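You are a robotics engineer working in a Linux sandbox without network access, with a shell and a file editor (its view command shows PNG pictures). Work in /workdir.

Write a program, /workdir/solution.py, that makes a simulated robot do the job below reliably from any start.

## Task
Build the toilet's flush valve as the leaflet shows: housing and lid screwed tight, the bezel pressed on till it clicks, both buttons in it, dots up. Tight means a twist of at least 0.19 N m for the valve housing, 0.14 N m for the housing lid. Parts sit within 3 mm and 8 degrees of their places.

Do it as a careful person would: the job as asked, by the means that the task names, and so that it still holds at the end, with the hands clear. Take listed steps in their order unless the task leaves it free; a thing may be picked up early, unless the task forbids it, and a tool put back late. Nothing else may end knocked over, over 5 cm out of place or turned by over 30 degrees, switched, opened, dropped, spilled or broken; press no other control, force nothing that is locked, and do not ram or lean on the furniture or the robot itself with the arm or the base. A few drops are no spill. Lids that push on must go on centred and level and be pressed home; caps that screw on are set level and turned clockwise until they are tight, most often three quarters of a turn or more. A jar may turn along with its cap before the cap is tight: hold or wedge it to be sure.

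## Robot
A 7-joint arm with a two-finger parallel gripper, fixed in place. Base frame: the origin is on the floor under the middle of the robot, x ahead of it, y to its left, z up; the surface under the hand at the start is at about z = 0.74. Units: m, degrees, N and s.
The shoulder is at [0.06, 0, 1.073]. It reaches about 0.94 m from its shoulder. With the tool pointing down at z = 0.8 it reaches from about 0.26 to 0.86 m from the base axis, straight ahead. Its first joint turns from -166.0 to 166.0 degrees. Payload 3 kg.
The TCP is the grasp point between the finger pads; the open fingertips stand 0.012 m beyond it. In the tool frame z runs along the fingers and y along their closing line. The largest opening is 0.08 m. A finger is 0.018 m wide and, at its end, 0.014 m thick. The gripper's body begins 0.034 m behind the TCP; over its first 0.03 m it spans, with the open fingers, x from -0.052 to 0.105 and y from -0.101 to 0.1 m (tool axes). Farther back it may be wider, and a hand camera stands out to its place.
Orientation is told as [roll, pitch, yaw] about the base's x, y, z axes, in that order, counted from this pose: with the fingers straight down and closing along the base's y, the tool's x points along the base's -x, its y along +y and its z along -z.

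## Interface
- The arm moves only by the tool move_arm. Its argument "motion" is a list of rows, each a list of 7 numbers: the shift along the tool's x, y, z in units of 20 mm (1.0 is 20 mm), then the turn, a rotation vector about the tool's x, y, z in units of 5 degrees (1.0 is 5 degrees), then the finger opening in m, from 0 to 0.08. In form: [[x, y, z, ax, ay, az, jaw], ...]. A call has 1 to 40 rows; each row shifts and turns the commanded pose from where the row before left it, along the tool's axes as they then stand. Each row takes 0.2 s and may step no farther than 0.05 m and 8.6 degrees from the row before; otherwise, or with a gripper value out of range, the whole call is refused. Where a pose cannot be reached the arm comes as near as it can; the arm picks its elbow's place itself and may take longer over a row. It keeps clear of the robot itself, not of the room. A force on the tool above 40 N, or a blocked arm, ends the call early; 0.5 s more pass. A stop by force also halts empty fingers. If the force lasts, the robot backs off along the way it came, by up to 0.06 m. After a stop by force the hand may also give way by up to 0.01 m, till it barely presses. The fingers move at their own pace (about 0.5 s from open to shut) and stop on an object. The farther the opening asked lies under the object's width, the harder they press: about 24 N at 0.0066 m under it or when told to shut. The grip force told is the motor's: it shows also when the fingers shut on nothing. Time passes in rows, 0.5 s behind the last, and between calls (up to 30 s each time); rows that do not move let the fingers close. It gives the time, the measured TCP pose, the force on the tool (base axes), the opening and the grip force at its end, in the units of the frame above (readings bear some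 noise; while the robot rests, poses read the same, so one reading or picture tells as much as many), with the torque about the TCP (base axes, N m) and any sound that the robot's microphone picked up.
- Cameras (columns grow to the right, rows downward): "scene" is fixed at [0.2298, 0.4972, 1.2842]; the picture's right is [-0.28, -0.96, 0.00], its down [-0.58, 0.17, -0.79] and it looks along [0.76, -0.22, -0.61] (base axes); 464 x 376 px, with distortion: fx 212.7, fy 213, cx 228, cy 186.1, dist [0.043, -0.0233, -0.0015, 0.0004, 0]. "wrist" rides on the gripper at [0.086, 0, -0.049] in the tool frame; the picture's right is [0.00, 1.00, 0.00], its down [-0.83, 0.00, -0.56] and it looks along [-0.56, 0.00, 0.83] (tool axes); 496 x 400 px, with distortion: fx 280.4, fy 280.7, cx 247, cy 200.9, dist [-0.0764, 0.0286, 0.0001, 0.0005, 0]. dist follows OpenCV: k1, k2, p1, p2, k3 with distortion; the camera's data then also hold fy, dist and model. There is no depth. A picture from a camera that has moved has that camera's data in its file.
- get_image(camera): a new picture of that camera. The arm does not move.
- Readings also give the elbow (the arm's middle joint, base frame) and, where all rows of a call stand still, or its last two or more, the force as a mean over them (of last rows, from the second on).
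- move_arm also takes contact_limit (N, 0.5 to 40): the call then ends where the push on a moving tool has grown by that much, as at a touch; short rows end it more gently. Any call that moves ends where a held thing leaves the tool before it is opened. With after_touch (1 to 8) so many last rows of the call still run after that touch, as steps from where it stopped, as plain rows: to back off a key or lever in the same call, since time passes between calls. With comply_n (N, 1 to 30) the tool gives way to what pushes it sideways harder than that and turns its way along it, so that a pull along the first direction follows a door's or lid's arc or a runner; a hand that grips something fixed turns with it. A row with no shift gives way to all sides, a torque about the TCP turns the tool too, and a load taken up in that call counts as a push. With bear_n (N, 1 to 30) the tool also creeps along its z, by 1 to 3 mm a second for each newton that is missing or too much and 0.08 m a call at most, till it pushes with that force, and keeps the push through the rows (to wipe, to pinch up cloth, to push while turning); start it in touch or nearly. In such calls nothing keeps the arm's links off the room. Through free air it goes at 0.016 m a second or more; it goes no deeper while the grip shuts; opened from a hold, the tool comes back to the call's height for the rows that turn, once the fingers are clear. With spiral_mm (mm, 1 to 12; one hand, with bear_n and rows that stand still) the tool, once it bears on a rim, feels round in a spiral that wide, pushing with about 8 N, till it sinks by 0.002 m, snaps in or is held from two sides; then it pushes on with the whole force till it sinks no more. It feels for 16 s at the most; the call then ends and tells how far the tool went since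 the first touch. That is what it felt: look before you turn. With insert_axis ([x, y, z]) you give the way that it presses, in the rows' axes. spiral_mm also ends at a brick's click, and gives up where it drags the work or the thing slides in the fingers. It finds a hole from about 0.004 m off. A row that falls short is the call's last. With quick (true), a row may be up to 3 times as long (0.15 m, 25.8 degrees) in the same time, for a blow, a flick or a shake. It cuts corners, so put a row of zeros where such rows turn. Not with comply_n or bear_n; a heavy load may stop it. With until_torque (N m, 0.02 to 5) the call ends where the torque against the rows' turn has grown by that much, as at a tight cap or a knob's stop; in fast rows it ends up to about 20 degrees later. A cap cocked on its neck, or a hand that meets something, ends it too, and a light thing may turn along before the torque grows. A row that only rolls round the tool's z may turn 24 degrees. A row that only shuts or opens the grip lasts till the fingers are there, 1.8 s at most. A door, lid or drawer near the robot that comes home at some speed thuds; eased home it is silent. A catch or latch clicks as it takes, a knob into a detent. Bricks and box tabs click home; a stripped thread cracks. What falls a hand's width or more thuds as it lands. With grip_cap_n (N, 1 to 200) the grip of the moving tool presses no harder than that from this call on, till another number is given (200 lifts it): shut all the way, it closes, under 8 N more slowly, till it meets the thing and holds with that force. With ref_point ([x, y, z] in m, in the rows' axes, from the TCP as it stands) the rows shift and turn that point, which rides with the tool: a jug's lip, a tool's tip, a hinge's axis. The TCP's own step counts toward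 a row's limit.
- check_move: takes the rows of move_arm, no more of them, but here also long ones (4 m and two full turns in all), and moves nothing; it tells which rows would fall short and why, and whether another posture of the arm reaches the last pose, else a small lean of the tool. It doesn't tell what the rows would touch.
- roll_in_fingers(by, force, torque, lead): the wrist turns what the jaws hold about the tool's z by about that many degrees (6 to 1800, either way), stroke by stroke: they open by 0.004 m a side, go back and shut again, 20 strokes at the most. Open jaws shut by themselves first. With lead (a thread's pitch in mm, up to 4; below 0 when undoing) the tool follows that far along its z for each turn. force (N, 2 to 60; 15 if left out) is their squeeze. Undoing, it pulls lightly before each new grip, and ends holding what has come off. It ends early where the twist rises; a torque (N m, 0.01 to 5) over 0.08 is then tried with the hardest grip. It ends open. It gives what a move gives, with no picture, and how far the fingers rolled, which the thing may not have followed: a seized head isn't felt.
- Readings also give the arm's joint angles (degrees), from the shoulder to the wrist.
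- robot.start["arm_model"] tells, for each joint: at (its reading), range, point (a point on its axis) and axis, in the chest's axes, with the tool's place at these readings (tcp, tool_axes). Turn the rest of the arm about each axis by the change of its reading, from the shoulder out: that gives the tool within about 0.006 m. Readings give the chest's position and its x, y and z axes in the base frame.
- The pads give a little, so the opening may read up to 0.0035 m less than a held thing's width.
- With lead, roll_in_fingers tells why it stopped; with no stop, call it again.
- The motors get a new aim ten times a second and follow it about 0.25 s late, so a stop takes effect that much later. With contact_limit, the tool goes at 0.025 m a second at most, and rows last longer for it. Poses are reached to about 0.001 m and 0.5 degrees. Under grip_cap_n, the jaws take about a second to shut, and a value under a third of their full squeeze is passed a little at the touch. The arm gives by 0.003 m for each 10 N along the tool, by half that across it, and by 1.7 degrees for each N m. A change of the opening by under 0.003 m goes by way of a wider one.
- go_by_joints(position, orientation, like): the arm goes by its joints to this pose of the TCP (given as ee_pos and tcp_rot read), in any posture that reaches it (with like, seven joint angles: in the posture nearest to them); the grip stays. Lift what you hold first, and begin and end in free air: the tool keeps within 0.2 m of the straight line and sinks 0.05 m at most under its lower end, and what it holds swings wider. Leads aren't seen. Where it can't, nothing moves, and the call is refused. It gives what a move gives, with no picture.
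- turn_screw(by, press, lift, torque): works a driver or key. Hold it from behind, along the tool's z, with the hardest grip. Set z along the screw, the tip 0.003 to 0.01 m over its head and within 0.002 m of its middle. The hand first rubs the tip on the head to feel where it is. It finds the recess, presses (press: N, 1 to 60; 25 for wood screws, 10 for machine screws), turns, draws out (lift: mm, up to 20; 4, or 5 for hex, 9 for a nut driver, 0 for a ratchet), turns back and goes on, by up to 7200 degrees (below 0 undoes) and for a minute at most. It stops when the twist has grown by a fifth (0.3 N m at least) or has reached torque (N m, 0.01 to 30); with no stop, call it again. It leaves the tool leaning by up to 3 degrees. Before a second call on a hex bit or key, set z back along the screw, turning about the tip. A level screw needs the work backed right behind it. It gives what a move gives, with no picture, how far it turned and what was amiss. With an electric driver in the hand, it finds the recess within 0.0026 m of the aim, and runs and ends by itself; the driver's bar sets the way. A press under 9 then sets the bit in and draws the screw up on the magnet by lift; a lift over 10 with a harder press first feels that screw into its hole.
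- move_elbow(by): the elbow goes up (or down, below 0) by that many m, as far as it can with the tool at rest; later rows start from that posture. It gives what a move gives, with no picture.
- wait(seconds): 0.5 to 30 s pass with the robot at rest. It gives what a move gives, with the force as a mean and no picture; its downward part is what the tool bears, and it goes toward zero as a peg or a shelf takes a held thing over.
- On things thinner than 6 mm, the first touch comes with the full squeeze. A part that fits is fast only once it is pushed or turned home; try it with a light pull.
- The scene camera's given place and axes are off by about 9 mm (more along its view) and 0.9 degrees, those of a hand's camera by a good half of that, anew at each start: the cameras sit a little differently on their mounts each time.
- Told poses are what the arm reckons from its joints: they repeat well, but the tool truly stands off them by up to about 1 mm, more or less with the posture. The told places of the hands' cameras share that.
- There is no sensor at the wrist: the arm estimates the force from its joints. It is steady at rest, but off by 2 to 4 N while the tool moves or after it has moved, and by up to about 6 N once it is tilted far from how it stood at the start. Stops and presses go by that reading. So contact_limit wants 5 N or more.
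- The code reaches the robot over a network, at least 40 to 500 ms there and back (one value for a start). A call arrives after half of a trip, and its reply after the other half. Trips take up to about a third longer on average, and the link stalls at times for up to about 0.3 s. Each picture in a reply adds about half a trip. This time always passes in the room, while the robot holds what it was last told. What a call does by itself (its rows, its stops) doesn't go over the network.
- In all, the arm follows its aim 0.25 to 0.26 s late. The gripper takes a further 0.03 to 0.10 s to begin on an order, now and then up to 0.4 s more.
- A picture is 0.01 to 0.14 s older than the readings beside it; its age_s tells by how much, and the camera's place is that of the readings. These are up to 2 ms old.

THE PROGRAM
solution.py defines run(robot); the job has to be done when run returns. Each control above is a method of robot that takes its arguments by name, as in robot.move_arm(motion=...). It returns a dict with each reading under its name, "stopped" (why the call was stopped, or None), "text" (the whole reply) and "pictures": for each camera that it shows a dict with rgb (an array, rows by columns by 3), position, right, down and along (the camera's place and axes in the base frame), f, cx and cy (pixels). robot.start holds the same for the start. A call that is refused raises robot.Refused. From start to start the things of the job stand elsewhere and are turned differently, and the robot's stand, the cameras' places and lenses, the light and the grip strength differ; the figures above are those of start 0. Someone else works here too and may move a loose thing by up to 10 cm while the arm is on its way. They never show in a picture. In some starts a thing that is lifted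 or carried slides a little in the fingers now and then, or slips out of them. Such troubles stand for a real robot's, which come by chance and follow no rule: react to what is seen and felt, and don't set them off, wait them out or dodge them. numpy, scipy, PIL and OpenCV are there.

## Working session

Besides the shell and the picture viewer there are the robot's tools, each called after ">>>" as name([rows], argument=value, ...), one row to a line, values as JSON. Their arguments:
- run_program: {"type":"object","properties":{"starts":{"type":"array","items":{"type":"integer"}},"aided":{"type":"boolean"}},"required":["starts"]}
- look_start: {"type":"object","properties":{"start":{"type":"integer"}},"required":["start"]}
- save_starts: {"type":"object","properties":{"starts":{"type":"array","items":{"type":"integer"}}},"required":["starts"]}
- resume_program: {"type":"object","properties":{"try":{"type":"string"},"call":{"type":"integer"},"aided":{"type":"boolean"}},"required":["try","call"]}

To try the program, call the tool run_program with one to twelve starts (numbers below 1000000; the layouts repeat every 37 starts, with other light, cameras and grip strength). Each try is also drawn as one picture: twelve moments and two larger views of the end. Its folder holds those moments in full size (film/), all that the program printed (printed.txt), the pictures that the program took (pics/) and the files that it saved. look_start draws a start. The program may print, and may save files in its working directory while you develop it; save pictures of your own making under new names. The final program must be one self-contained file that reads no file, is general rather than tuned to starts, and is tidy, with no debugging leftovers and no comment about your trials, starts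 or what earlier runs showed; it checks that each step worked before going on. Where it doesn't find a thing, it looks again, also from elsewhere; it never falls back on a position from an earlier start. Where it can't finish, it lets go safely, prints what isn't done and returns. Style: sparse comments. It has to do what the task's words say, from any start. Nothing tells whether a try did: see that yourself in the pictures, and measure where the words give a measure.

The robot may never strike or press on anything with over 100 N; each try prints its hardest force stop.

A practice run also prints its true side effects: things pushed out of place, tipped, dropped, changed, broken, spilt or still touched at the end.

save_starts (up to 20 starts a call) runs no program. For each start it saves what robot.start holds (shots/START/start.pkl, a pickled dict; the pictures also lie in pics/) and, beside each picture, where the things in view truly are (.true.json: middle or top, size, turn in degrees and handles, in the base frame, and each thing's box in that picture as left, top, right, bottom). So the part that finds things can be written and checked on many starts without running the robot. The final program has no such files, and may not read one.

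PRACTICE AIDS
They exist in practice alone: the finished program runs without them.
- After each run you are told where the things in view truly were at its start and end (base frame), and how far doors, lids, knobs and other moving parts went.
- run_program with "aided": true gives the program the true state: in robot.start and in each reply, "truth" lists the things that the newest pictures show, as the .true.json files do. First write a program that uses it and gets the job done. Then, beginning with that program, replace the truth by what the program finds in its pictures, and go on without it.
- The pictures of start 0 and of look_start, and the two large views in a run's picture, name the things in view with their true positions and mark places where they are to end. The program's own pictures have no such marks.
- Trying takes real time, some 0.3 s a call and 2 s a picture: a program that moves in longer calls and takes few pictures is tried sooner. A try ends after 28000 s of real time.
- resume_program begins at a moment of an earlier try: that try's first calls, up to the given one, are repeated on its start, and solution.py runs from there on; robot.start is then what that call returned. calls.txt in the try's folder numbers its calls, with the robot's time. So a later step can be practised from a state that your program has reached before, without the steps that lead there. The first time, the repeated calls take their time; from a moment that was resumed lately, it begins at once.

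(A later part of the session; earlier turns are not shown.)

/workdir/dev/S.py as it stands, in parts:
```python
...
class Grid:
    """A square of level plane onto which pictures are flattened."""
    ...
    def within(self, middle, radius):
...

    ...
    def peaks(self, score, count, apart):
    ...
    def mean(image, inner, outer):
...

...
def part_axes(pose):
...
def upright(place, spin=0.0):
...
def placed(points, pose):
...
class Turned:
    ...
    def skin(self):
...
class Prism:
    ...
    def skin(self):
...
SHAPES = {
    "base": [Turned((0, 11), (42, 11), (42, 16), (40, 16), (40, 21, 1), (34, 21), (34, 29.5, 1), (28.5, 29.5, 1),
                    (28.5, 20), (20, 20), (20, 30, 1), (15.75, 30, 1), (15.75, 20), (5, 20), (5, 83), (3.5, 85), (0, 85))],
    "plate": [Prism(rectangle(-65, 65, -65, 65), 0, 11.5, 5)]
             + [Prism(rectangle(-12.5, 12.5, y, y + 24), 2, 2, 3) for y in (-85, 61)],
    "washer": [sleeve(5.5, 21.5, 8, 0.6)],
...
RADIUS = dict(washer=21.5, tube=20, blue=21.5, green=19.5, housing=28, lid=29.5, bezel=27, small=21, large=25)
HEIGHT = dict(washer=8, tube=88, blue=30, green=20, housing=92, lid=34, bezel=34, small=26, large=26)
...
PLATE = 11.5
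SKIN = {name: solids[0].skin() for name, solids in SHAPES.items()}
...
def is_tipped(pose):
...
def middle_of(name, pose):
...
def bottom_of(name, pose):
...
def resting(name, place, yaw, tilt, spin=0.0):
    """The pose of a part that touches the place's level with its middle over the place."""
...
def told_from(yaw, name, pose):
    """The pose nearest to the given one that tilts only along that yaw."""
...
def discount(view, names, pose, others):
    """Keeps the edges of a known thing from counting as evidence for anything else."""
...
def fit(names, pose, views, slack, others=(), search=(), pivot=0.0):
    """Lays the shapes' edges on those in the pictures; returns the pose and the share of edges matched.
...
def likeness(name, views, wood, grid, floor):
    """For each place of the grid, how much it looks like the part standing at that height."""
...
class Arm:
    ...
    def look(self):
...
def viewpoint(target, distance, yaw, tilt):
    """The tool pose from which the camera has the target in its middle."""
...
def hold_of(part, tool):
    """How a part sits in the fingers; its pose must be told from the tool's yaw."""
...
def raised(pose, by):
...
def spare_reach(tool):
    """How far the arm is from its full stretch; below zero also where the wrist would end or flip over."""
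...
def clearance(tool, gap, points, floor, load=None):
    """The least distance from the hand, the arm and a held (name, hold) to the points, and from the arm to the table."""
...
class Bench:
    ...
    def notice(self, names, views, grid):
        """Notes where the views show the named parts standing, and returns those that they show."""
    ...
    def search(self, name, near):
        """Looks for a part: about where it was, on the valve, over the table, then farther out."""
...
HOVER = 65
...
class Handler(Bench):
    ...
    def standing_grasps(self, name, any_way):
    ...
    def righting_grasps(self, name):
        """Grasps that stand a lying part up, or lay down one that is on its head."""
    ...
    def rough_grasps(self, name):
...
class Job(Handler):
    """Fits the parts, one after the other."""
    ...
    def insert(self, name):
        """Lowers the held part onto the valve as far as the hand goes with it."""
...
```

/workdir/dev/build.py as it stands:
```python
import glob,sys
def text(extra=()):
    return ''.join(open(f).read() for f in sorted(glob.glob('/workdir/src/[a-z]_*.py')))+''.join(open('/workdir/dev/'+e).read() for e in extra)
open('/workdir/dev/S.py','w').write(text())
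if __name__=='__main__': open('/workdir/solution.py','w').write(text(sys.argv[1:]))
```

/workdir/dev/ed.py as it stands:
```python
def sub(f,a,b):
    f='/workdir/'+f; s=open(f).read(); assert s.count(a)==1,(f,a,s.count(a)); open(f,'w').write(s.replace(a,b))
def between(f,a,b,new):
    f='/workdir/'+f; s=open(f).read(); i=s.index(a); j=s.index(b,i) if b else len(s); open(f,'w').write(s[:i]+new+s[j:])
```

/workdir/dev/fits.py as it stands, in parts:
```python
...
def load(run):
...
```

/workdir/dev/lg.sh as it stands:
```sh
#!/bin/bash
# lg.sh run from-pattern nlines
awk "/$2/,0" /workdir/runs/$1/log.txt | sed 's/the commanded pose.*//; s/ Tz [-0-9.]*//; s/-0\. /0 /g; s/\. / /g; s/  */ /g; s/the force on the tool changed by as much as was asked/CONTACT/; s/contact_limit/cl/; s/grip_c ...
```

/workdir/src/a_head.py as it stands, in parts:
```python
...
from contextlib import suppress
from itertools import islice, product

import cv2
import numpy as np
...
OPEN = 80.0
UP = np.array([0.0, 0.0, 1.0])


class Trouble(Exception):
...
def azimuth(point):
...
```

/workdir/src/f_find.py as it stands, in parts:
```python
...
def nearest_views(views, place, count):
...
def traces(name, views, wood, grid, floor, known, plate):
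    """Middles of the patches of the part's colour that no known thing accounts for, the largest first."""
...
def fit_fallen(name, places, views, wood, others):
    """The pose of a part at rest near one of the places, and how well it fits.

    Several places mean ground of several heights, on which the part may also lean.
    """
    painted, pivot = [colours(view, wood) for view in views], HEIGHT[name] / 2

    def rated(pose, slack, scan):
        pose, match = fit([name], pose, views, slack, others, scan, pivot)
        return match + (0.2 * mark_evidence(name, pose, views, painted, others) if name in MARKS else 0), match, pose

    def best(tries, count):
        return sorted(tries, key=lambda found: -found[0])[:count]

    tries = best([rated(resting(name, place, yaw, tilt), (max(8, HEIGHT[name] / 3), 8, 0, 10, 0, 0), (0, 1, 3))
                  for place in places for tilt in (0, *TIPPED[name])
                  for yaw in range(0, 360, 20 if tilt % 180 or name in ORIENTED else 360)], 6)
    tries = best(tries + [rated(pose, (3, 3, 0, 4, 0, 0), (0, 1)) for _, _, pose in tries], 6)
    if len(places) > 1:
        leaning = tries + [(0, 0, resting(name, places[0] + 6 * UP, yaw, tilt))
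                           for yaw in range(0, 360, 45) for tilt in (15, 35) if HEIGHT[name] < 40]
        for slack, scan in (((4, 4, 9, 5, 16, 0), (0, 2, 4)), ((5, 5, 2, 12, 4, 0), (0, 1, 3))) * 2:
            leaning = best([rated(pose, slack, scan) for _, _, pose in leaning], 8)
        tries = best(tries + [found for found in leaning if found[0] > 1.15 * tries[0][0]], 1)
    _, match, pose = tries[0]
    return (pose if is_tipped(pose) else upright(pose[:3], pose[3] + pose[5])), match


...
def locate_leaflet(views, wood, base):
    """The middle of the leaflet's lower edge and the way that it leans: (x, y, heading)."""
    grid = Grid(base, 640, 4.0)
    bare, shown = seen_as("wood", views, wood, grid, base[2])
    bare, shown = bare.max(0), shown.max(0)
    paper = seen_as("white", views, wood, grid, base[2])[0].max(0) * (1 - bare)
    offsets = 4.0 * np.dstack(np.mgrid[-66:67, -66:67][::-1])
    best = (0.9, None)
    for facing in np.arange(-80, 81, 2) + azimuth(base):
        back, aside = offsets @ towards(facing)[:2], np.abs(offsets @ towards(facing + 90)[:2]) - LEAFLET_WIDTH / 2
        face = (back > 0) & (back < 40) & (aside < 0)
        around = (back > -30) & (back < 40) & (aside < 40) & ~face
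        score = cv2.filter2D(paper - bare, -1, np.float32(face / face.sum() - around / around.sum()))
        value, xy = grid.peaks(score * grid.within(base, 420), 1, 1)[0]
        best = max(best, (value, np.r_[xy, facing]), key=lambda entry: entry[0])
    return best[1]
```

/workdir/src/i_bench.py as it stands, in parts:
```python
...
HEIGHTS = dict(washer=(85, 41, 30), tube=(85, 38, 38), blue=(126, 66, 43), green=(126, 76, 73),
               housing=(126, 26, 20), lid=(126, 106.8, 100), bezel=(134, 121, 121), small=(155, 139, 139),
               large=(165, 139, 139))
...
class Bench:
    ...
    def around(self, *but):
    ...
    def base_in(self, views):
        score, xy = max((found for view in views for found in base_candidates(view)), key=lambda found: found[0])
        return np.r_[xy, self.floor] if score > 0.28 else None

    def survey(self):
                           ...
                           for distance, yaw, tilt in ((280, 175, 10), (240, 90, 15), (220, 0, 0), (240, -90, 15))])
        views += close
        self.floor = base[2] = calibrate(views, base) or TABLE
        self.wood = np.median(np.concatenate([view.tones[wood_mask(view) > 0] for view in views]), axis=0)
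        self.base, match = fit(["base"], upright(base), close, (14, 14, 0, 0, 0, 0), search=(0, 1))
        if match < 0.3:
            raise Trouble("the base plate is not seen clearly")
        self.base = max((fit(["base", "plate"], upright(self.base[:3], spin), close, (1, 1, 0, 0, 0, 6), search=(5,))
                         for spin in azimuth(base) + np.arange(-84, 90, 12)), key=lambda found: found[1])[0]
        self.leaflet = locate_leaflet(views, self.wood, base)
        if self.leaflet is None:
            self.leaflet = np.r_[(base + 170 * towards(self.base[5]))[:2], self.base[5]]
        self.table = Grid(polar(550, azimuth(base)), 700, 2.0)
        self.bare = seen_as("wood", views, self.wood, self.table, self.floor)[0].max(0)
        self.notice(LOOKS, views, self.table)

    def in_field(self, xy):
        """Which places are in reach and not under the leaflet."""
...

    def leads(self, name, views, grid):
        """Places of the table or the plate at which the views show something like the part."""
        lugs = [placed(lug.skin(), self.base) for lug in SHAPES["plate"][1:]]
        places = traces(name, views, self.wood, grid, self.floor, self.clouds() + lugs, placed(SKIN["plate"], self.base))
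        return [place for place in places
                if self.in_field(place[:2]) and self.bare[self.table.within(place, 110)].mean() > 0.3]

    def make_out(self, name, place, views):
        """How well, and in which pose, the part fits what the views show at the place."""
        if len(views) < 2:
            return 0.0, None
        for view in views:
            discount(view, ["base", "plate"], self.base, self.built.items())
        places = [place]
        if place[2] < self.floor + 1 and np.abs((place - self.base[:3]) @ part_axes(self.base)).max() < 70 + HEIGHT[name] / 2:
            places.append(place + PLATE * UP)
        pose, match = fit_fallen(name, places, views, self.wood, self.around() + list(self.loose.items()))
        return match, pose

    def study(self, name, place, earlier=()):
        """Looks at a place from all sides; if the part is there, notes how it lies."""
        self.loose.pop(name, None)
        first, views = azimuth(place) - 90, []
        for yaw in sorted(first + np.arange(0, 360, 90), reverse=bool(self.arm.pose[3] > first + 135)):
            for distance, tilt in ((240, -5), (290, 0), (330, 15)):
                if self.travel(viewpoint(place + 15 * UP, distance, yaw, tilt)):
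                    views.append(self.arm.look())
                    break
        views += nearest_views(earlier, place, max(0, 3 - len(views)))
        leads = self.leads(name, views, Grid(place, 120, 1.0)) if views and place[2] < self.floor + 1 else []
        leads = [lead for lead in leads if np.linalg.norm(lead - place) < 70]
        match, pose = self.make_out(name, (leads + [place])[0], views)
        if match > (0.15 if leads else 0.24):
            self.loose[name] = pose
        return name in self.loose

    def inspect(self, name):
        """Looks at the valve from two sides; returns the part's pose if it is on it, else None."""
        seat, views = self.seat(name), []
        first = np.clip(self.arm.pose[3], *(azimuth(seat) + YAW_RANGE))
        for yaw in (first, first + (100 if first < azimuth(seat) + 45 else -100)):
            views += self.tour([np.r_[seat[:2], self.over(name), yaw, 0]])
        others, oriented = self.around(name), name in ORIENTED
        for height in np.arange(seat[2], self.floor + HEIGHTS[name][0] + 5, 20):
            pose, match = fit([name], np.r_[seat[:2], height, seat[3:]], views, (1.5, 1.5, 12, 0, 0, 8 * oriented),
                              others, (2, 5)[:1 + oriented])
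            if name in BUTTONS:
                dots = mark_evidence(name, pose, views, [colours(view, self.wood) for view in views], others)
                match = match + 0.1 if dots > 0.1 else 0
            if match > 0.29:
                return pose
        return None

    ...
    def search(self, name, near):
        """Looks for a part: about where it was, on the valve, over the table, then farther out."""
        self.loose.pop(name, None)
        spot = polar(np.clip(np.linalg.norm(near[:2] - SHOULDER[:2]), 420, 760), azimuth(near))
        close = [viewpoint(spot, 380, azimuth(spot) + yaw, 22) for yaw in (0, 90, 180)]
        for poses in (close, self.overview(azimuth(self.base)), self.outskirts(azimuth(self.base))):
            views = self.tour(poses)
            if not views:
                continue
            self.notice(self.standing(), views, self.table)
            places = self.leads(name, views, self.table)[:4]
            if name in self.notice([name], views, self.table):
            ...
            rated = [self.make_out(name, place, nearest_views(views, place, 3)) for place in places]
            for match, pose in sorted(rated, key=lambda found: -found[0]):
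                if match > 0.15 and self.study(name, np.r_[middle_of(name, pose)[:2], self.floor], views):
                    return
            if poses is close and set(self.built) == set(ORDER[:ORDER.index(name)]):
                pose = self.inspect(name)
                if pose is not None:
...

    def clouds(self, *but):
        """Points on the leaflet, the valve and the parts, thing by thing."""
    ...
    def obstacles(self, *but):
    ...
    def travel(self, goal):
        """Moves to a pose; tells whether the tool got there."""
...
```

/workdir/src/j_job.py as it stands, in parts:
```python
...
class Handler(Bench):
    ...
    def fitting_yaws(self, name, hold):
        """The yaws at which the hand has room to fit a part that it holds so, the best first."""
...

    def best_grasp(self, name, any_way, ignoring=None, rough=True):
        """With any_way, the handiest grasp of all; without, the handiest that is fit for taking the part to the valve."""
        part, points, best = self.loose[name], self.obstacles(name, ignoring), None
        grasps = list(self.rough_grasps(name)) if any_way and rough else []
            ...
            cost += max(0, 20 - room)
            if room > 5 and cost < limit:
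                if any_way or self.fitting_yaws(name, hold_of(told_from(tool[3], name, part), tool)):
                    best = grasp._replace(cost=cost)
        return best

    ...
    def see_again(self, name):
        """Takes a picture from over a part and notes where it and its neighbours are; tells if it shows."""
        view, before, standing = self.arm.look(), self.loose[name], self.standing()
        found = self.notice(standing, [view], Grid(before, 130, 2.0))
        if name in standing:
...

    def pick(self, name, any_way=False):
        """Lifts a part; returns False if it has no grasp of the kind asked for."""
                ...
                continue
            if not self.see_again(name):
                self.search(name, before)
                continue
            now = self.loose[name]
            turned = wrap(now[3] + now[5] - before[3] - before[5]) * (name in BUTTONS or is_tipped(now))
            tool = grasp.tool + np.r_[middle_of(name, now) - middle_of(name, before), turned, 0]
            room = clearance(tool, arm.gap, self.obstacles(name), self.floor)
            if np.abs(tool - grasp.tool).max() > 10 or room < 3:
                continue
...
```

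```bash
cd /workdir/dev; cat > e1.py <<'E'
from ed import *
between('src/i_bench.py','''    def leads(self, name, views, grid):''','''    def inspect(self, name):''','''    def leads(self, name, views, grid):
        """Places at which the views show something like the part; the washer's red tells it even on other things."""
        known = self.clouds() + [placed(lug.skin(), self.base) for lug in SHAPES["plate"][1:]]
        known = self.clouds(*SHAPES) if name == "washer" else known
        places = traces(name, views, self.wood, grid, self.floor, known, placed(SKIN["plate"], self.base))
        return [place for place in places
                if self.in_field(place[:2]) and self.bare[self.table.within(place, 110)].mean() > 0.3]

    def levels(self, name, place):
        """The place, and over it the tops of the things that a part there may lie or lean on."""
        reach, (x, y, _) = max(RADIUS[name], HEIGHT[name] / 2) + 5, (place - self.base[:3]) @ part_axes(self.base)
        tops = [PLATE] * int(max(abs(x), abs(y)) < 65 + reach)
        if name == "washer":
            tops += [HEIGHTS[name][2]] * int(np.hypot(x, y) < 55)
            tops += [HEIGHT[other] for other, pose in self.loose.items()
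                     if np.linalg.norm(pose[:2] - place[:2]) < RADIUS[other] + reach]
        return [place] + [place + top * UP for top in tops if place[2] < self.floor + 1]

    def make_out(self, name, place, views):
        """How well, and in which pose, the part fits what the views show at the place."""
        if len(views) < 2:
            return 0.0, None
        for view in views:
            discount(view, ["base", "plate"], self.base, self.built.items())
        others = self.around() + list(self.loose.items())
        return fit_fallen(name, self.levels(name, place), views, self.wood, others)

    def study(self, name, place, earlier=()):
        """Looks at a place from all sides; if the part is there, notes how it lies."""
        self.loose.pop(name, None)
        first, views = azimuth(place) - 90, []
        for yaw in sorted(first + np.arange(0, 360, 90), reverse=bool(self.arm.pose[3] > first + 135)):
            for distance, tilt in ((240, -5), (290, 0), (330, 15)):
                if self.travel(viewpoint(place + 15 * UP, distance, yaw, tilt)):
                    views.append(self.arm.look())
                    break
        views += nearest_views(earlier, place, max(0, 3 - len(views)))
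        leads = self.leads(name, views, Grid(place, 120, 1.0)) if views and place[2] < self.floor + 1 else []
        leads = [lead for lead in leads if np.linalg.norm(lead - place) < 70][:1]
        match, pose = max((self.make_out(name, spot, views) for spot in leads + [place]), key=first_of)
        if match > (0.15 if leads else 0.24):
            self.loose[name] = pose
        return name in self.loose

''')
sub('src/i_bench.py','''            for match, pose in sorted(rated, key=lambda found: -found[0]):
                if match > 0.15 and self.study(name, np.r_[middle_of(name, pose)[:2], self.floor], views):
                    return
''','''            for match, pose in sorted(rated, key=first_of, reverse=True):
                if match > (0 if name == "washer" else 0.15):
                    if self.study(name, np.r_[middle_of(name, pose)[:2], self.floor], views):
                        return
''')
sub('src/f_find.py','''    return (pose if is_tipped(pose) else upright(pose[:3], pose[3] + pose[5])), match
''','''    return match, pose if is_tipped(pose) else upright(pose[:3], pose[3] + pose[5])
''')
sub('src/f_find.py','''"""The pose of a part at rest near one of the places, and how well it fits.''','''"""How well, and in which pose, a part at rest near one of the places fits the views.''')
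sub('src/f_find.py','''        leaning = tries + [(0, 0, resting(name, places[0] + 6 * UP, yaw, tilt))
                           for yaw in range(0, 360, 45) for tilt in (15, 35) if HEIGHT[name] < 40]
''','''        leaning = tries + [(0, 0, resting(name, place + 6 * UP, yaw, tilt)) for place in places[:-1]
                           for yaw in range(0, 360, 45) for tilt in (15, 35) if HEIGHT[name] < 40]
''')
sub('src/a_head.py','''from itertools import islice, product
''','''from itertools import islice, product
from operator import itemgetter
''')
sub('src/a_head.py','''UP = np.array([0.0, 0.0, 1.0])
''','''UP = np.array([0.0, 0.0, 1.0])
first_of, second_of = itemgetter(0), itemgetter(1)
''')
import re,glob
for f in glob.glob('/workdir/src/*.py'):
    s=open(f).read()
    s=s.replace('key=lambda found: found[0]','key=first_of').replace('key=lambda found: found[1]','key=second_of').replace('key=lambda entry: entry[0]','key=first_of').replace('sorted(tries, key=lambda found: -found[0])','sorted(tries, key=first_of, reverse=True)')
    open(f,'w').write(s)
sub('src/j_job.py','''    def best_grasp(self, name, any_way, ignoring=None, rough=True):''','''    def beside(self, name, ignoring=None):
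        """The obstacles to a grasp of the part; the fingers may come nearer to what it rests on."""
        points = self.obstacles(name, ignoring)
        points[points[:, 2] < bottom_of(name, self.loose[name]) + 2, 2] -= 5
        return points

    def can_fit(self, name, tool):
        hold = hold_of(told_from(tool[3], name, self.loose[name]), tool)
        return all(self.fitting_yaws(name, np.r_[hold[:5], hold[5] + off]) for off in (-3, 3))

    def best_grasp(self, name, any_way, ignoring=None, rough=True):''')
sub('src/j_job.py','''self.loose[name], self.obstacles(name, ignoring), None''','''self.loose[name], self.beside(name, ignoring), None''')
sub('src/j_job.py','''            if room > 5 and cost < limit:
                if any_way or self.fitting_yaws(name, hold_of(told_from(tool[3], name, part), tool)):
                    best = grasp._replace(cost=cost)
''','''            if room > 5 and cost < limit and (any_way or self.can_fit(name, tool)):
                best = grasp._replace(cost=cost)
''')
sub('src/j_job.py','''clearance(tool, arm.gap, self.obstacles(name), self.floor)''','''clearance(tool, arm.gap, self.beside(name), self.floor)''')
E
python3 e1.py; python3 build.py x_log.py x_drop.py; grep -n "fit_fallen" ../src/*.py; cat fits.py
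```

```text
../src/f_find.py:116:def fit_fallen(name, places, views, wood, others):
../src/i_bench.py:130:        return fit_fallen(name, self.levels(name, place), views, self.wood, others)
from vis import *; from data import *
import pickle,sys,os
np.set_printoptions(suppress=True,linewidth=200,precision=2)
def load(run):
    run=run if '/' in run else '/workdir/runs/'+run
    st=pickle.load(open(run+'/state.pkl','rb')); files=sorted(glob.glob(run+'/pics/*_wrist.png'))
    files=sorted(files,key=lambda f:int(os.path.basename(f).split('_')[0]))[1:]
    by=dict(zip([int(l.split()[0]) for l in open(run+'/calls.txt') if 'get_image' in l],files))
    def view(n,gap=80):
        v=View(pic(by[n]),st['mount'],gap); v.n=n; return v
    st['view']=view; st['by']=by; return st
def show(run,sel,out='../view/a.png',cols=6,size=300,rad=45):
    st=load(run); ims=[]; lab=[]
    for c,names,p0,p,q,vs,slack,others,search,*_ in st['fits']:
        if sel(c,names[0],vs[0][0] if vs else 0):
            for n,g in vs: ims.append(crop(st['view'](n,g),names,p,others,size,rad,HEIGHT.get(names[0],30)/2)); lab.append(f'{n} {c[:7]} {names[0]} {q:.2f}')
    return ims,lab
```

>>> run_program(starts=[5,6,10,14,15,16,17,18,19,21])

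```text
start 5: the program ran to its end; ended at 905 s after 571 calls; force stops 0; side effects: none; picture: runs/026_start5/film.png
truly, at the start (base frame, m): seal washer middle [0.533, 0.216, 0.744], turned 9.0 degrees; overflow tube middle [0.603, 0.061, 0.784], turned 46.0 degrees; blue float middle [0.715, 0.05, 0.755], turned 165.0 degrees; green float middle [0.773, 0.13, 0.75], turned 67.0 degrees; large flush button middle [0.726, -0.058, 0.753], turned 116.0 degrees; small flush button middle [0.669, 0.575, 0.753], turned -50.0 degrees; valve housing middle [0.609, 0.439, 0.786], turned -120.0 degrees; housing lid middle [0.424, 0.058, 0.757], turned 75.0 degrees; button bezel middle [0.782, 0.264, 0.757], turned -25.0 degrees
truly, at the end (base frame, m): seal washer middle [0.65, 0.201, 0.774], turned 50.0 degrees; blue float middle [0.651, 0.2, 0.798], turned 163.0 degrees; green float middle [0.651, 0.201, 0.823], turned 48.0 degrees; large flush button middle [0.649, 0.19, 0.892], turned -90.0 degrees; small flush button middle [0.65, 0.215, 0.892], turned -90.0 degrees; valve housing middle [0.65, 0.2, 0.806], turned 60.0 degrees; housing lid middle [0.65, 0.2, 0.857], turned 75.0 degrees; button bezel middle [0.65, 0.2, 0.878], turned -90.0 degrees
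#84 the washer slipped out
#186 the blue slipped out
#288 the housing slipped out
#519 the large slipped out
The valve is built.

start 6: the program ran to its end; ended at 2057 s after 704 calls; force stops 0; side effects: none; picture: runs/026_start6/film.png
truly, at the start (base frame, m): seal washer middle [0.659, 0.432, 0.744], turned -17.0 degrees; overflow tube middle [0.81, -0.027, 0.784], turned -87.0 degrees; blue float middle [0.601, 0.252, 0.755], turned 31.0 degrees; green float middle [0.627, 0.089, 0.75], turned 38.0 degrees; large flush button middle [0.836, -0.111, 0.753], turned 148.0 degrees; small flush button middle [0.539, 0.35, 0.753], turned -76.0 degrees; valve housing middle [0.796, 0.46, 0.786], turned 48.0 degrees; housing lid middle [0.741, -0.208, 0.757], turned 112.0 degrees; button bezel middle [0.729, 0.246, 0.757], turned 49.0 degrees
truly, at the end (base frame, m): seal washer middle [0.659, 0.432, 0.744], turned -17.0 degrees; overflow tube middle [0.81, -0.027, 0.784], turned -87.0 degrees; blue float middle [0.601, 0.252, 0.755], turned 31.0 degrees; green float middle [0.627, 0.089, 0.75], turned 38.0 degrees; large flush button middle [0.836, -0.111, 0.753], turned 148.0 degrees; small flush button middle [0.539, 0.35, 0.753], turned -76.0 degrees; valve housing middle [0.796, 0.46, 0.786], turned 48.0 degrees; housing lid middle [0.741, -0.208, 0.757], turned 112.0 degrees; button bezel middle [0.729, 0.246, 0.757], turned 49.0 degrees
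#126 the housing could not be gripped
#208 the housing could not be gripped
#290 the housing could not be gripped
#372 the housing could not be gripped
#455 the housing could not be gripped
#538 the housing could not be gripped
#620 the housing could not be gripped
#703 the housing could not be gripped
#703 the housing could not be gripped
Stopped: the housing could not be gripped. Not fitted: washer, tube, blue, green, housing, lid, bezel, small, large.

start 10: the program ran to its end; ended at 1684 s after 848 calls; force stops 0; side effects: none; picture: runs/026_start10/film.png
truly, at the start (base frame, m): seal washer middle [0.482, 0.049, 0.744], turned -38.0 degrees; overflow tube middle [0.682, 0.029, 0.784], turned 95.0 degrees; blue float middle [0.453, 0.248, 0.755], turned -174.0 degrees; green float middle [0.737, 0.279, 0.75], turned -79.0 degrees; large flush button middle [0.619, -0.035, 0.753], turned 77.0 degrees; small flush button middle [0.759, 0.352, 0.753], turned 45.0 degrees; valve housing middle [0.472, 0.432, 0.786], turned 41.0 degrees; housing lid middle [0.562, -0.172, 0.757], turned -72.0 degrees; button bezel middle [0.507, 0.33, 0.757], turned -155.0 degrees
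truly, at the end (base frame, m): seal washer middle [0.6, 0.15, 0.774], turned -121.0 degrees; blue float middle [0.6, 0.15, 0.798], turned -175.0 degrees; green float middle [0.6, 0.151, 0.823], turned 173.0 degrees; large flush button middle [0.6, 0.14, 0.892], turned -90.0 degrees; small flush button middle [0.6, 0.165, 0.892], turned -89.0 degrees; valve housing middle [0.6, 0.15, 0.806], turned -157.0 degrees; housing lid middle [0.6, 0.15, 0.857], turned -64.0 degrees; button bezel middle [0.6, 0.15, 0.878], turned -90.0 degrees
#81 the washer slipped out
#219 the green slipped out
#384 the housing slipped out
#486 the lid slipped out
#603 the bezel slipped out
#718 the bezel slipped out
The valve is built.

start 14: the program ran to its end; ended at 1116 s after 701 calls; force stops 0; side effects: none; picture: runs/026_start14/film.png
truly, at the start (base frame, m): seal washer middle [0.654, 0.508, 0.744], turned 110.0 degrees; overflow tube middle [0.733, -0.084, 0.784], turned 0.0 degrees; blue float middle [0.535, 0.167, 0.755], turned -154.0 degrees; green float middle [0.759, -0.15, 0.75], turned 25.0 degrees; large flush button middle [0.438, -0.047, 0.753], turned -129.0 degrees; small flush button middle [0.749, 0.177, 0.753], turned 113.0 degrees; valve housing middle [0.68, 0.425, 0.786], turned -110.0 degrees; housing lid middle [0.488, 0.051, 0.757], turned 91.0 degrees; button bezel middle [0.532, 0.251, 0.757], turned 82.0 degrees
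truly, at the end (base frame, m): seal washer middle [0.649, 0.1, 0.774], turned 109.0 degrees; blue float middle [0.65, 0.099, 0.798], turned -155.0 degrees; green float middle [0.65, 0.099, 0.823], turned 14.0 degrees; large flush button middle [0.65, 0.09, 0.892], turned -90.0 degrees; small flush button middle [0.65, 0.115, 0.892], turned -89.0 degrees; valve housing middle [0.65, 0.1, 0.806], turned 67.0 degrees; housing lid middle [0.65, 0.1, 0.857], turned 82.0 degrees; button bezel middle [0.65, 0.1, 0.878], turned -90.0 degrees
#190 the green slipped out
#257 the housing slipped out
#365 the lid slipped out
#505 the small slipped out
The valve is built.

start 15: the program ran to its end; ended at 1048 s after 610 calls; force stops 0; side effects: none; picture: runs/026_start15/film.png
truly, at the start (base frame, m): seal washer middle [0.61, 0.576, 0.744], turned 126.0 degrees; overflow tube middle [0.521, 0.497, 0.784], turned -113.0 degrees; blue float middle [0.327, 0.491, 0.755], turned -161.0 degrees; green float middle [0.58, 0.277, 0.75], turned 72.0 degrees; large flush button middle [0.624, 0.41, 0.753], turned -105.0 degrees; small flush button middle [0.454, 0.731, 0.753], turned 0.0 degrees; valve housing middle [0.327, 0.835, 0.786], turned -170.0 degrees; housing lid middle [0.46, 0.41, 0.757], turned -173.0 degrees; button bezel middle [0.211, 0.539, 0.757], turned 79.0 degrees
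truly, at the end (base frame, m): seal washer middle [0.425, 0.565, 0.774], turned 149.0 degrees; blue float middle [0.424, 0.566, 0.798], turned -161.0 degrees; green float middle [0.425, 0.566, 0.823], turned 75.0 degrees; large flush button middle [0.46, 0.662, 0.753], turned 164.0 degrees; small flush button middle [0.413, 0.576, 0.892], turned -45.0 degrees; valve housing middle [0.424, 0.566, 0.806], turned 45.0 degrees; housing lid middle [0.424, 0.566, 0.857], turned -172.0 degrees; button bezel middle [0.424, 0.566, 0.878], turned -45.0 degrees
#139 the washer slipped out
#210 the tube slipped out
#282 the green slipped out
#412 the lid slipped out
#587 the large slipped out
#609 the large is out of reach
#609 the large is out of reach
#609 the large is out of reach
#609 the large is out of reach
#609 the large is out of reach
#609 the large is out of reach
#609 the large is out of reach
#609 the large is out of reach
Stopped: the large is out of reach. Not fitted: large.

start 16: the program ran to its end; ended at 1393 s after 681 calls; force stops 0; side effects: none; picture: runs/026_start16/film.png
truly, at the start (base frame, m): seal washer middle [0.708, 0.032, 0.744], turned 35.0 degrees; overflow tube middle [0.703, 0.329, 0.784], turned -18.0 degrees; blue float middle [0.82, 0.353, 0.755], turned -58.0 degrees; green float middle [0.822, 0.178, 0.75], turned -3.0 degrees; large flush button middle [0.817, 0.013, 0.753], turned 160.0 degrees; small flush button middle [0.666, 0.395, 0.753], turned -79.0 degrees; valve housing middle [0.822, 0.249, 0.786], turned 177.0 degrees; housing lid middle [0.678, -0.14, 0.757], turned 73.0 degrees; button bezel middle [0.55, 0.33, 0.757], turned -157.0 degrees
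truly, at the end (base frame, m): seal washer middle [0.7, 0.2, 0.774], turned 32.0 degrees; overflow tube middle [0.701, 0.2, 0.822], turned -18.0 degrees; blue float middle [0.7, 0.2, 0.798], turned -128.0 degrees; green float middle [0.701, 0.2, 0.823], turned 2.0 degrees; large flush button middle [0.7, 0.19, 0.892], turned -91.0 degrees; small flush button middle [0.7, 0.215, 0.892], turned -90.0 degrees; valve housing middle [0.7, 0.2, 0.806], turned 16.0 degrees; housing lid middle [0.7, 0.2, 0.857], turned 72.0 degrees; button bezel middle [0.7, 0.2, 0.878], turned -91.0 degrees
#219 the blue slipped out
#472 the bezel slipped out
#545 the small slipped out
#631 the large slipped out
The valve is built.

start 17: the program ran to its end; ended at 1095 s after 714 calls; force stops 0; side effects: none; picture: runs/026_start17/film.png
truly, at the start (base frame, m): seal washer middle [0.679, 0.068, 0.744], turned 23.0 degrees; overflow tube middle [0.507, -0.057, 0.784], turned -179.0 degrees; blue float middle [0.534, 0.358, 0.755], turned 111.0 degrees; green float middle [0.597, 0.02, 0.75], turned 8.0 degrees; large flush button middle [0.789, 0.0, 0.753], turned 168.0 degrees; small flush button middle [0.77, 0.354, 0.753], turned 24.0 degrees; valve housing middle [0.606, 0.471, 0.786], turned -57.0 degrees; housing lid middle [0.686, 0.338, 0.757], turned 37.0 degrees; button bezel middle [0.712, 0.537, 0.757], turned 79.0 degrees
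truly, at the end (base frame, m): seal washer middle [0.6, 0.2, 0.774], turned 106.0 degrees; blue float middle [0.6, 0.2, 0.798], turned 109.0 degrees; green float middle [0.601, 0.199, 0.823], turned 6.0 degrees; large flush button middle [0.6, 0.189, 0.892], turned -90.0 degrees; small flush button middle [0.6, 0.215, 0.892], turned -91.0 degrees; valve housing middle [0.6, 0.2, 0.806], turned 122.0 degrees; housing lid middle [0.6, 0.2, 0.857], turned 39.0 degrees; button bezel middle [0.6, 0.2, 0.878], turned -90.0 degrees
#98 the washer slipped out
#155 the washer slipped out
#229 the tube slipped out
#578 the small slipped out
The valve is built.

start 18: the program ran to its end; ended at 1163 s after 607 calls; force stops 0; side effects: none; picture: runs/026_start18/film.png
truly, at the start (base frame, m): seal washer middle [0.671, 0.094, 0.744], turned 173.0 degrees; overflow tube middle [0.555, -0.05, 0.784], turned -107.0 degrees; blue float middle [0.686, 0.369, 0.755], turned -142.0 degrees; green float middle [0.73, 0.27, 0.75], turned -93.0 degrees; large flush button middle [0.55, 0.157, 0.753], turned 38.0 degrees; small flush button middle [0.619, 0.379, 0.753], turned 92.0 degrees; valve housing middle [0.441, 0.185, 0.786], turned 9.0 degrees; housing lid middle [0.792, -0.049, 0.757], turned 169.0 degrees; button bezel middle [0.567, 0.654, 0.757], turned 154.0 degrees
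truly, at the end (base frame, m): seal washer middle [0.6, 0.25, 0.774], turned 174.0 degrees; blue float middle [0.6, 0.25, 0.798], turned -142.0 degrees; green float middle [0.6, 0.25, 0.823], turned -95.0 degrees; large flush button middle [0.6, 0.24, 0.892], turned -90.0 degrees; small flush button middle [0.6, 0.264, 0.892], turned -90.0 degrees; valve housing middle [0.6, 0.25, 0.806], turned -174.0 degrees; housing lid middle [0.6, 0.25, 0.857], turned 167.0 degrees; button bezel middle [0.6, 0.25, 0.878], turned -90.0 degrees
#181 the blue slipped out
#251 the green slipped out
#322 the housing slipped out
#554 the large slipped out
The valve is built.

start 19: the program ran to its end; ended at 1208 s after 615 calls; force stops 0; side effects: none; picture: runs/026_start19/film.png
truly, at the start (base frame, m): seal washer middle [0.666, 0.353, 0.744], turned 160.0 degrees; overflow tube middle [0.648, -0.154, 0.784], turned 10.0 degrees; blue float middle [0.566, 0.176, 0.755], turned 41.0 degrees; green float middle [0.573, -0.135, 0.75], turned -115.0 degrees; large flush button middle [0.75, -0.076, 0.753], turned -100.0 degrees; small flush button middle [0.711, 0.144, 0.753], turned 93.0 degrees; valve housing middle [0.523, 0.291, 0.786], turned 79.0 degrees; housing lid middle [0.731, 0.002, 0.757], turned -54.0 degrees; button bezel middle [0.73, 0.484, 0.757], turned -66.0 degrees
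truly, at the end (base frame, m): seal washer middle [0.6, 0.05, 0.774], turned 160.0 degrees; blue float middle [0.6, 0.05, 0.798], turned 42.0 degrees; green float middle [0.6, 0.05, 0.823], turned -115.0 degrees; large flush button middle [0.6, 0.04, 0.892], turned -90.0 degrees; small flush button middle [0.601, 0.066, 0.892], turned -91.0 degrees; valve housing middle [0.6, 0.05, 0.806], turned -102.0 degrees; housing lid middle [0.6, 0.05, 0.857], turned -54.0 degrees; button bezel middle [0.6, 0.05, 0.878], turned -90.0 degrees
#106 the washer slipped out
#405 the bezel slipped out
#562 the large slipped out
The valve is built.

start 21: the program ran to its end; ended at 1165 s after 703 calls; force stops 0; side effects: none; picture: runs/026_start21/film.png
truly, at the start (base frame, m): seal washer middle [0.457, 0.251, 0.744], turned -12.0 degrees; overflow tube middle [0.48, 0.16, 0.784], turned -164.0 degrees; blue float middle [0.601, 0.291, 0.755], turned -149.0 degrees; green float middle [0.685, -0.262, 0.75], turned 2.0 degrees; large flush button middle [0.599, -0.074, 0.753], turned -160.0 degrees; small flush button middle [0.765, 0.081, 0.753], turned -19.0 degrees; valve housing middle [0.7, 0.32, 0.786], turned -175.0 degrees; housing lid middle [0.694, -0.109, 0.757], turned -49.0 degrees; button bezel middle [0.719, 0.428, 0.757], turned -129.0 degrees
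truly, at the end (base frame, m): seal washer middle [0.6, 0.099, 0.774], turned -46.0 degrees; blue float middle [0.6, 0.1, 0.798], turned -147.0 degrees; green float middle [0.6, 0.099, 0.823], turned 0.0 degrees; large flush button middle [0.6, 0.09, 0.892], turned -90.0 degrees; small flush button middle [0.6, 0.116, 0.892], turned -90.0 degrees; valve housing middle [0.6, 0.1, 0.806], turned -140.0 degrees; housing lid middle [0.6, 0.1, 0.857], turned -49.0 degrees; button bezel middle [0.6, 0.1, 0.878], turned -90.0 degrees
#59 the washer slipped out
#126 the tube slipped out
#243 the housing slipped out
#326 the housing slipped out
The valve is built.
```

```bash
cd /workdir; dev/lg.sh 026_start6 "noticed washer" 52 210
```

```text
 noticed washer[658.4 431.4 0 ] tube[809.4 -27.2 0 ] blue[601.1 251.3 0 ] green[627.1 88 0 ] housing[796.1 458.8 0 ] lid[ 740.3 -208.7 0 ] bezel[728.7 245 48.6] small[538.5 349.5 285.3] large[ 835.9 -111.9 148.
 base [749.66 99.27 741.07 0 0 -0.29] leaflet [952 48 1.9] mount [-0.17 0.05 6.86 -0.19 -0.18 0.13] cpu 39.030403093
> add washer 
> tidy_up 
> put_on washer 
 grasp 0 [809 -27 814 28 0.] True [ 0 0 -28.]
 grasp 0 [601 251 770 55 0.] True [ 0 0 -55.]
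 grasp 0 [627 88 760 39 0.] True [ 0 0 -39.]
> pick housing {'any_way': True}
 grasp 7 [796 459 821 57 -32.] True [ 0 0 -57.]
 #44 t=91 stay {'cap': 200} [751.2 104.8 911.4] [ 0 15 -82.] F [0 -2 1.] gap 72.0 0.1 
 #45 t=96 mv21 [796.4 459.1 887 ] [ 0 -32 57.] F [ 0 -2 -1.] gap 72.0 0.1 
 noticed
> search housing 
 #48 t=105 mv30 [ 716 385.6 1033.2] [ 0 22 122.] F [-1 0 1.] gap 72.0 0.2 
 #51 t=110 mv14 [ 721.9 413.3 1033.4] [ 0 22 -148.] F [0 -1 -0.] gap 72.0 0.0 
 #52 t=111 move_elbow {'by': 0.3} [ 722.1 413.6 1033.5] [ 0 22 -148.] F [-1 -2 0.] gap 72.0 0.1 out of reach, approached as far as the arm can: row 1
 noticed washer[658.9 431.3 0 ] blue[601 251.2 0 ] green[626.9 87.4 0 ] bezel[728.9 244.4 49 ] small[538.4 349.2 284.5]
 leads [801 465.] [793 179.]
 noticed housing[796 458.8 0 ]
 made out q=0.54 [796 459 787.] [0 0 1.]
> study housing 
 #55 t=126 mv23 [743.9 427.3 900.5] [0 -5 32.] F [-1 -2 1.] gap 72.0 0.1 
 leads [804 468.]
 made out q=0.50 [796 459 787.] [0 0 1.]
 made out q=0.50 [796 459 787.] [0 0 1.]
 studied housing True (array([795.9, 459 , 787.1]), array([0., 0., 1.])) truth []
 grasp 7 [796 459 821 57 -32.] True [ 0 0 -56.]
 #58 t=134 stay {'cap': 200} [743.9 427.3 900.6] [0 -5 32.] F [ 0 -3 1.] gap 72.0 0.0 
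 #59 t=136 mv7 [796.8 459.6 886.3] [ 0 -32 57.] F [0 -2 0.] gap 72.0 0.0 
 noticed
> search housing 
 #62 t=145 mv30 [ 715.2 385.3 1033 ] [ 0 22 122.] F [-1 -2 1.] gap 72.0 0.1 
 #65 t=150 mv14 [ 721.6 412.8 1033.5] [ 0 22 -148.] F [-1 -1 -1.] gap 72.0 0.1 
 #66 t=151 move_elbow {'by': 0.3} [ 721.4 412.9 1033.5] [ 0 22 -148.] F [-2 -1 -2.] gap 72.0 0.0 out of reach, approached as far as the arm can: row 1
 noticed washer[658.9 431.5 0 ] blue[601 251.4 0 ] green[626.9 87.8 0 ] bezel[728.9 244.6 48.9] small[538.5 349.5 284.2]
 leads [801 465.] [791 179.]
 noticed housing[796.1 459 0 ]
 made out q=0.57 [796 459 787.] [0 0 1.]
> study housing 
 #69 t=166 mv23 [743.3 427.2 900.6] [ 0 -5 32.] F [ 0 -2 0.] gap 72.0 0.2 
 leads [804 468.]
 made out q=0.52 [796 459 787.] [0 0 1.]
 made out q=0.52 [796 459 787.] [0 0 1.]
 studied housing True (array([796 , 459 , 787.1]), array([0., 0., 1.])) truth []
 grasp 7 [796 459 821 57 -32.] True [ 0 0 -56.]
 #72 t=174 stay {'cap': 200} [743.3 427.2 900.6] [ 0 -5 32.] F [ 0 -2 0.] gap 72.0 0.1 
 #73 t=176 mv7 [797.1 459.1 886 ] [ 0 -32 57.] F [0 -1 -0.] gap 72.0 0.1 
 noticed
> search housing 
 #76 t=184 mv30 [ 714.9 386.1 1032.9] [ 0 22 122.] F [-2 0 0.] gap 72.0 0.0 
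 #79 t=189 mv14 [ 721.1 412.2 1033.9] [ 0 22 -148.] F [-1 -2 -0.] gap 72.0 0.1 
```

```bash
cd /workdir; python3 dev/dr.py "026_*"; dev/lg.sh 026_start15 "dropped large" 60 200 | grep -v "^ #" | head -24; grep "base \[" runs/026_start15/log.txt
```

```text
10 washer 0.0 foot 106 | True [740 166.3 744.5] [0 0 1.]
10 green 81.0 foot 148 | True [833.2 298.1 759.8] [234 90  0.] ; SD ; False ; True [473.6 385.1 750.5] [0 0 0.] ; SD
10 housing 165.0 foot 50 | True [576.8 334.9 786.5] [ 0 0 -0.]
10 lid 233.0 foot 49 | True [ 558.8 -160.8 757.5] [0 0 2.]
14 green 269.0 foot 20 | True [ 724.3 -183.8 751.1] [0 0 0.]
14 housing 162.0 foot 50 | True [668.6 292.4 787.1] [0 0 1.]
14 lid 120.0 foot 148 | True [536.1 69.5 758.1] [0 0 1.]
14 small 134.0 foot 110 | True [825.6 311.2 748.7] [326 90 -0.] ; SD ; True [693.5 255.4 748.7] [341 90 -0.] ; SD ; True [695 239.4 748.7] [298 90  0.] ; SD ; True [687.1 261.5 748.7] [325 90 -0.]
15 washer 290.0 foot 50 | True [637.6 349.3 744 ] [0 0 1.]
15 tube 1.0 foot 107 | 
15 green 149.0 foot 49 | True [508.1 416.3 750 ] [ 0 0 -0.]
15 lid 120.0 foot 99 | True [450.7 449.2 757 ] [0 0 1.]
15 large 121.0 foot 186 | True [461.7 663 753.4] [253 102 -0.] ; the large is out of reach ; the large is out of reach ; the large is out of reach ; the large is out of reach ; the large is out of
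16 blue 106.0 foot 148 | True [597.5 233.6 756 ] [0 0 1.] ; SD
16 bezel 173.0 foot 20 | True [566.5 317.2 758 ] [ 0  0 241.]
16 small 90.0 foot 178 | True [644.9 455.6 748.6] [219 90  0.] ; SD
16 large 162.0 foot 103 | True [789.9 56 754 ] [ 0  0 269.]
17 washer 1.0 foot 107 | True [651.6 226.1 761.7] [ 8 11 0.] ; SD ; True [686.5 108.7 745 ] [0 0 0.]
17 tube 119.0 foot 107 | True [800.3 77.1 756.1] [238 97  0.] ; SD ; True [716  77.8 756.1] [286 97 -0.] ; SD
17 small 167.0 foot 20 | True [480.7 300.5 748.6] [335 90  0.] ; SD ; True [464.2 301.7 748.6] [36 90 -0.] ; SD
18 blue 102.0 foot 80 | True [671.4 349.7 755.8] [ 0 0 -0.]
18 green 121.0 foot 148 | True [717.8 269 750.8] [ 0 0 -0.]
18 housing 146.0 foot 20 | True [447.5 189.7 786.8] [ 0 0 -0.]
18 large 165.0 foot 20 | True [561.4 86.5 753.8] [ 0  0 315.]
19 washer 310.0 foot 78 | True [666.5 354.7 744.3] [0 0 0.]
19 bezel 1.0 foot 156 | True [622.5 439.8 767.1] [95 90 -0.] ; SD
19 large 122.0 foot 186 | True [531.2 -57.5 753.3] [ 0  0 269.]
21 washer 160.0 foot 107 | True [491.6 215.1 744.7] [0 0 0.]
21 tube 1.0 foot 107 | False
21 housing 160.0 foot 122 | False ; True [737.4 189 786.7] [0 0 1.] ; True [762.6 89.1 768.6] [311 90  0.] ; SD ; True [716.6 243.5 768.6] [319 90  0.] ; SD
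5 blue 160.0 foot 98 | True [705.6 55.6 755 ] [0 0 0.]
5 housing 120.0 foot 97 | True [628.6 318.3 786 ] [0 0 0.]
5 large 262.0 foot 21 | True [727.2 -48.9 753 ] [ 0  0 102.]
** dropped large 14 [522.31 493.42 955.25 135.4 0.2 ] from valve 121.0 foot 186
!! trouble the large slipped out
> tidy_up 
> search large 
 noticed
 leads [171 621.] [457 667.]
 noticed
 made out q=0.43 [459 663 753.] [74 90 0.]
> study large 
 leads [361 569.] [461 660.] [368 624.]
 made out q=0.34 [461 662 753.] [254 90 -0.]
 made out q=0.39 [462 663 753.] [253 102 -0.]
 studied large True (array([461.7, 663 , 753.4]), array([253., 102., -0.])) truth []
> put_on large 
> pick large 
> pick large {'any_way': True}
!! trouble the large is out of reach
> tidy_up 
> put_on large 
> pick large 
> pick large {'any_way': True}
!! trouble the large is out of reach
> tidy_up 
> put_on large 
    base [424.99 565.75 740.01  -0.     0.    44.97] leaflet [508.   776.    43.24] mount [ 1.5   1.33 -2.84 -0.42  0.25 -0.34] cpu 39.539145615
```

```bash
cd /workdir/dev; cat > k4.py <<'E'
from fits import *
st=load(sys.argv[1]); name=sys.argv[2]
j=Job.__new__(Job)
class A: pass
j.arm=A(); j.arm.pose=np.array([600,0,1000,0,0.]); j.arm.gap=59.2
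j.floor=st['floor'];j.base=st['base'];j.leaflet=st['leaflet'];j.loose=st['loose'];j.built=st['built'];j.load=None;j.failed=[]
G=list(j.rough_grasps(name))+list(j.righting_grasps(name) if is_tipped(j.loose[name]) else j.standing_grasps(name,True))
pts=j.beside(name); R=[]
for g in G:
    r=min(spare_reach(g.tool),spare_reach(raised(g.tool,HOVER)))
    if r>=0: R.append((min(clearance(raised(g.tool,b),g.jaw,pts,j.floor) for b in (0,32,65)),r,g))
R.sort(key=lambda x:-x[0]); print(len(G),len(R))
for c,r,g in R[:8]: print(round(c,1),round(r),g.tool.round(),round(g.jaw),g.square,[round(clearance(g.tool,g.jaw,p,j.floor)) for p in j.clouds(name)])
E
python3 k4.py 026_start15 large; cat > /tmp/v.py <<'E'
import sys; sys.path.insert(0,'/workdir/dev')
from fits import *
st=load('026_start6'); v=st['view'](47,72)
pose=upright(np.array([796.1,458.8,st['floor']]))
print(fit(['housing'],pose,[v],(3,3,0,0,0,0)))
g=Grid(pose,130,2.0); print(g.peaks(likeness('housing',[v],st['wood'],g,st['floor']),2,25))
cv2.imwrite('/workdir/view/a.png',np.uint8(v.rgb[...,::-1]))
E
python3 /tmp/v.py
```

```text
562 331
4.8 5 [462. 663. 766. 133.  15.] 62 False [27, 14, 27, 25, 14, 18, 8, 15, 19, 12]
4.8 5 [462. 663. 766. -47. -15.] 62 False [27, 14, 27, 25, 14, 18, 8, 15, 19, 12]
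0.5 1 [462. 663. 767. 143.  30.] 57 False [31, 15, 25, 18, 7, 12, 1, 17, 33, 29]
0.0 5 [462. 663. 760. 133.  15.] 62 False [24, 13, 25, 22, 14, 20, 7, 17, 14, 7]
0.0 5 [462. 663. 760. -47. -15.] 62 False [24, 13, 25, 22, 14, 20, 7, 17, 14, 7]
0.0 44 [462. 663. 755. 173.  45.] 50 False [52, 0, 0, 0, 0, 0, 0, 2, 9, 9]
0.0 45 [462. 663. 761. 173.  45.] 50 False [56, 0, 0, 0, 0, 0, 0, 0, 11, 11]
0.0 47 [462. 663. 767. 173.  45.] 50 False [59, 0, 0, 0, 0, 0, 0, 0, 14, 13]
(array([795.56, 458.29, 741.07,   0.  ,   0.  ,   0.  ]), 0.37132743050568257)
[(0.20556457340717316, array([796.1, 458.8])), (0.13973762094974518, array([888.1, 518.8]))]
```

View /workdir/view/a.png

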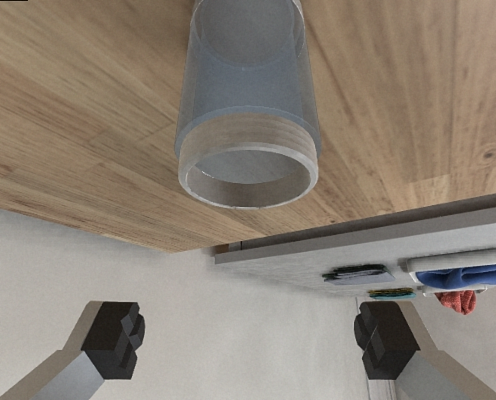

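```bash
cd /workdir/dev; cat > e1.py <<'E'
from ed import *
between('src/j_job.py','''        found = self.notice(standing, [view], Grid(before, 130, 2.0))''','''    def pick(self''','''        if name in self.notice(standing, [view], Grid(before, 130, 2.0)):
            return True
        slack = (3, 3, 0, 2 * is_tipped(before), 0, 0)
        self.loose[name], match = fit([name], before, [view], slack, self.around(), pivot=HEIGHT[name] / 2)
        return match > (0.27 if name in standing else 0.1)

''')
sub('src/j_job.py','''            if not self.see_again(name):
                self.search(name, before)
''','''            if not self.see_again(name):
                self.failed.append(grasp.tool)
                self.search(name, before)
''')
sub('src/j_job.py','''if room > 5 and cost < limit and (any_way or self.can_fit(name, tool)):''','''if cost < limit and (room > 3 if any_way else room > 5 and self.can_fit(name, tool)):''')
sub('src/j_job.py','''> 10 or room < 3:''','''> 10 or room < 2:''')
E
python3 e1.py; python3 build.py x_log.py; cd ..; grep -h "fit@see_again" runs/02[456]*/log.txt | awk '{print $3, $NF}' | sort | uniq -c | sort -k2,2 -k3,3 | awk '{printf "%s%s×%s ", $2,$3,$1}'
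```

```text
['bezel']q=0.22×1 ['bezel']q=0.33×1 ['bezel']q=0.37×1 ['bezel']q=0.39×1 ['blue']q=0.39×1 ['green']q=0.62×1 ['housing']q=0.26×1 ['housing']q=0.29×1 ['housing']q=0.31×1 ['housing']q=0.32×1 ['large']q=0.34×1 ['small']q=0.12×2 ['small']q=0.14×1 ['small']q=0.30×1 ['small']q=0.32×1 ['small']q=0.38×1 ['small']q=0.40×1 ['small']q=0.46×1 ['small']q=0.50×1 ['tube']q=0.49×1 ['tube']q=0.54×1 ['tube']q=0.61×1 ['tube']q=0.64×1 ['washer']q=0.65×1 
```

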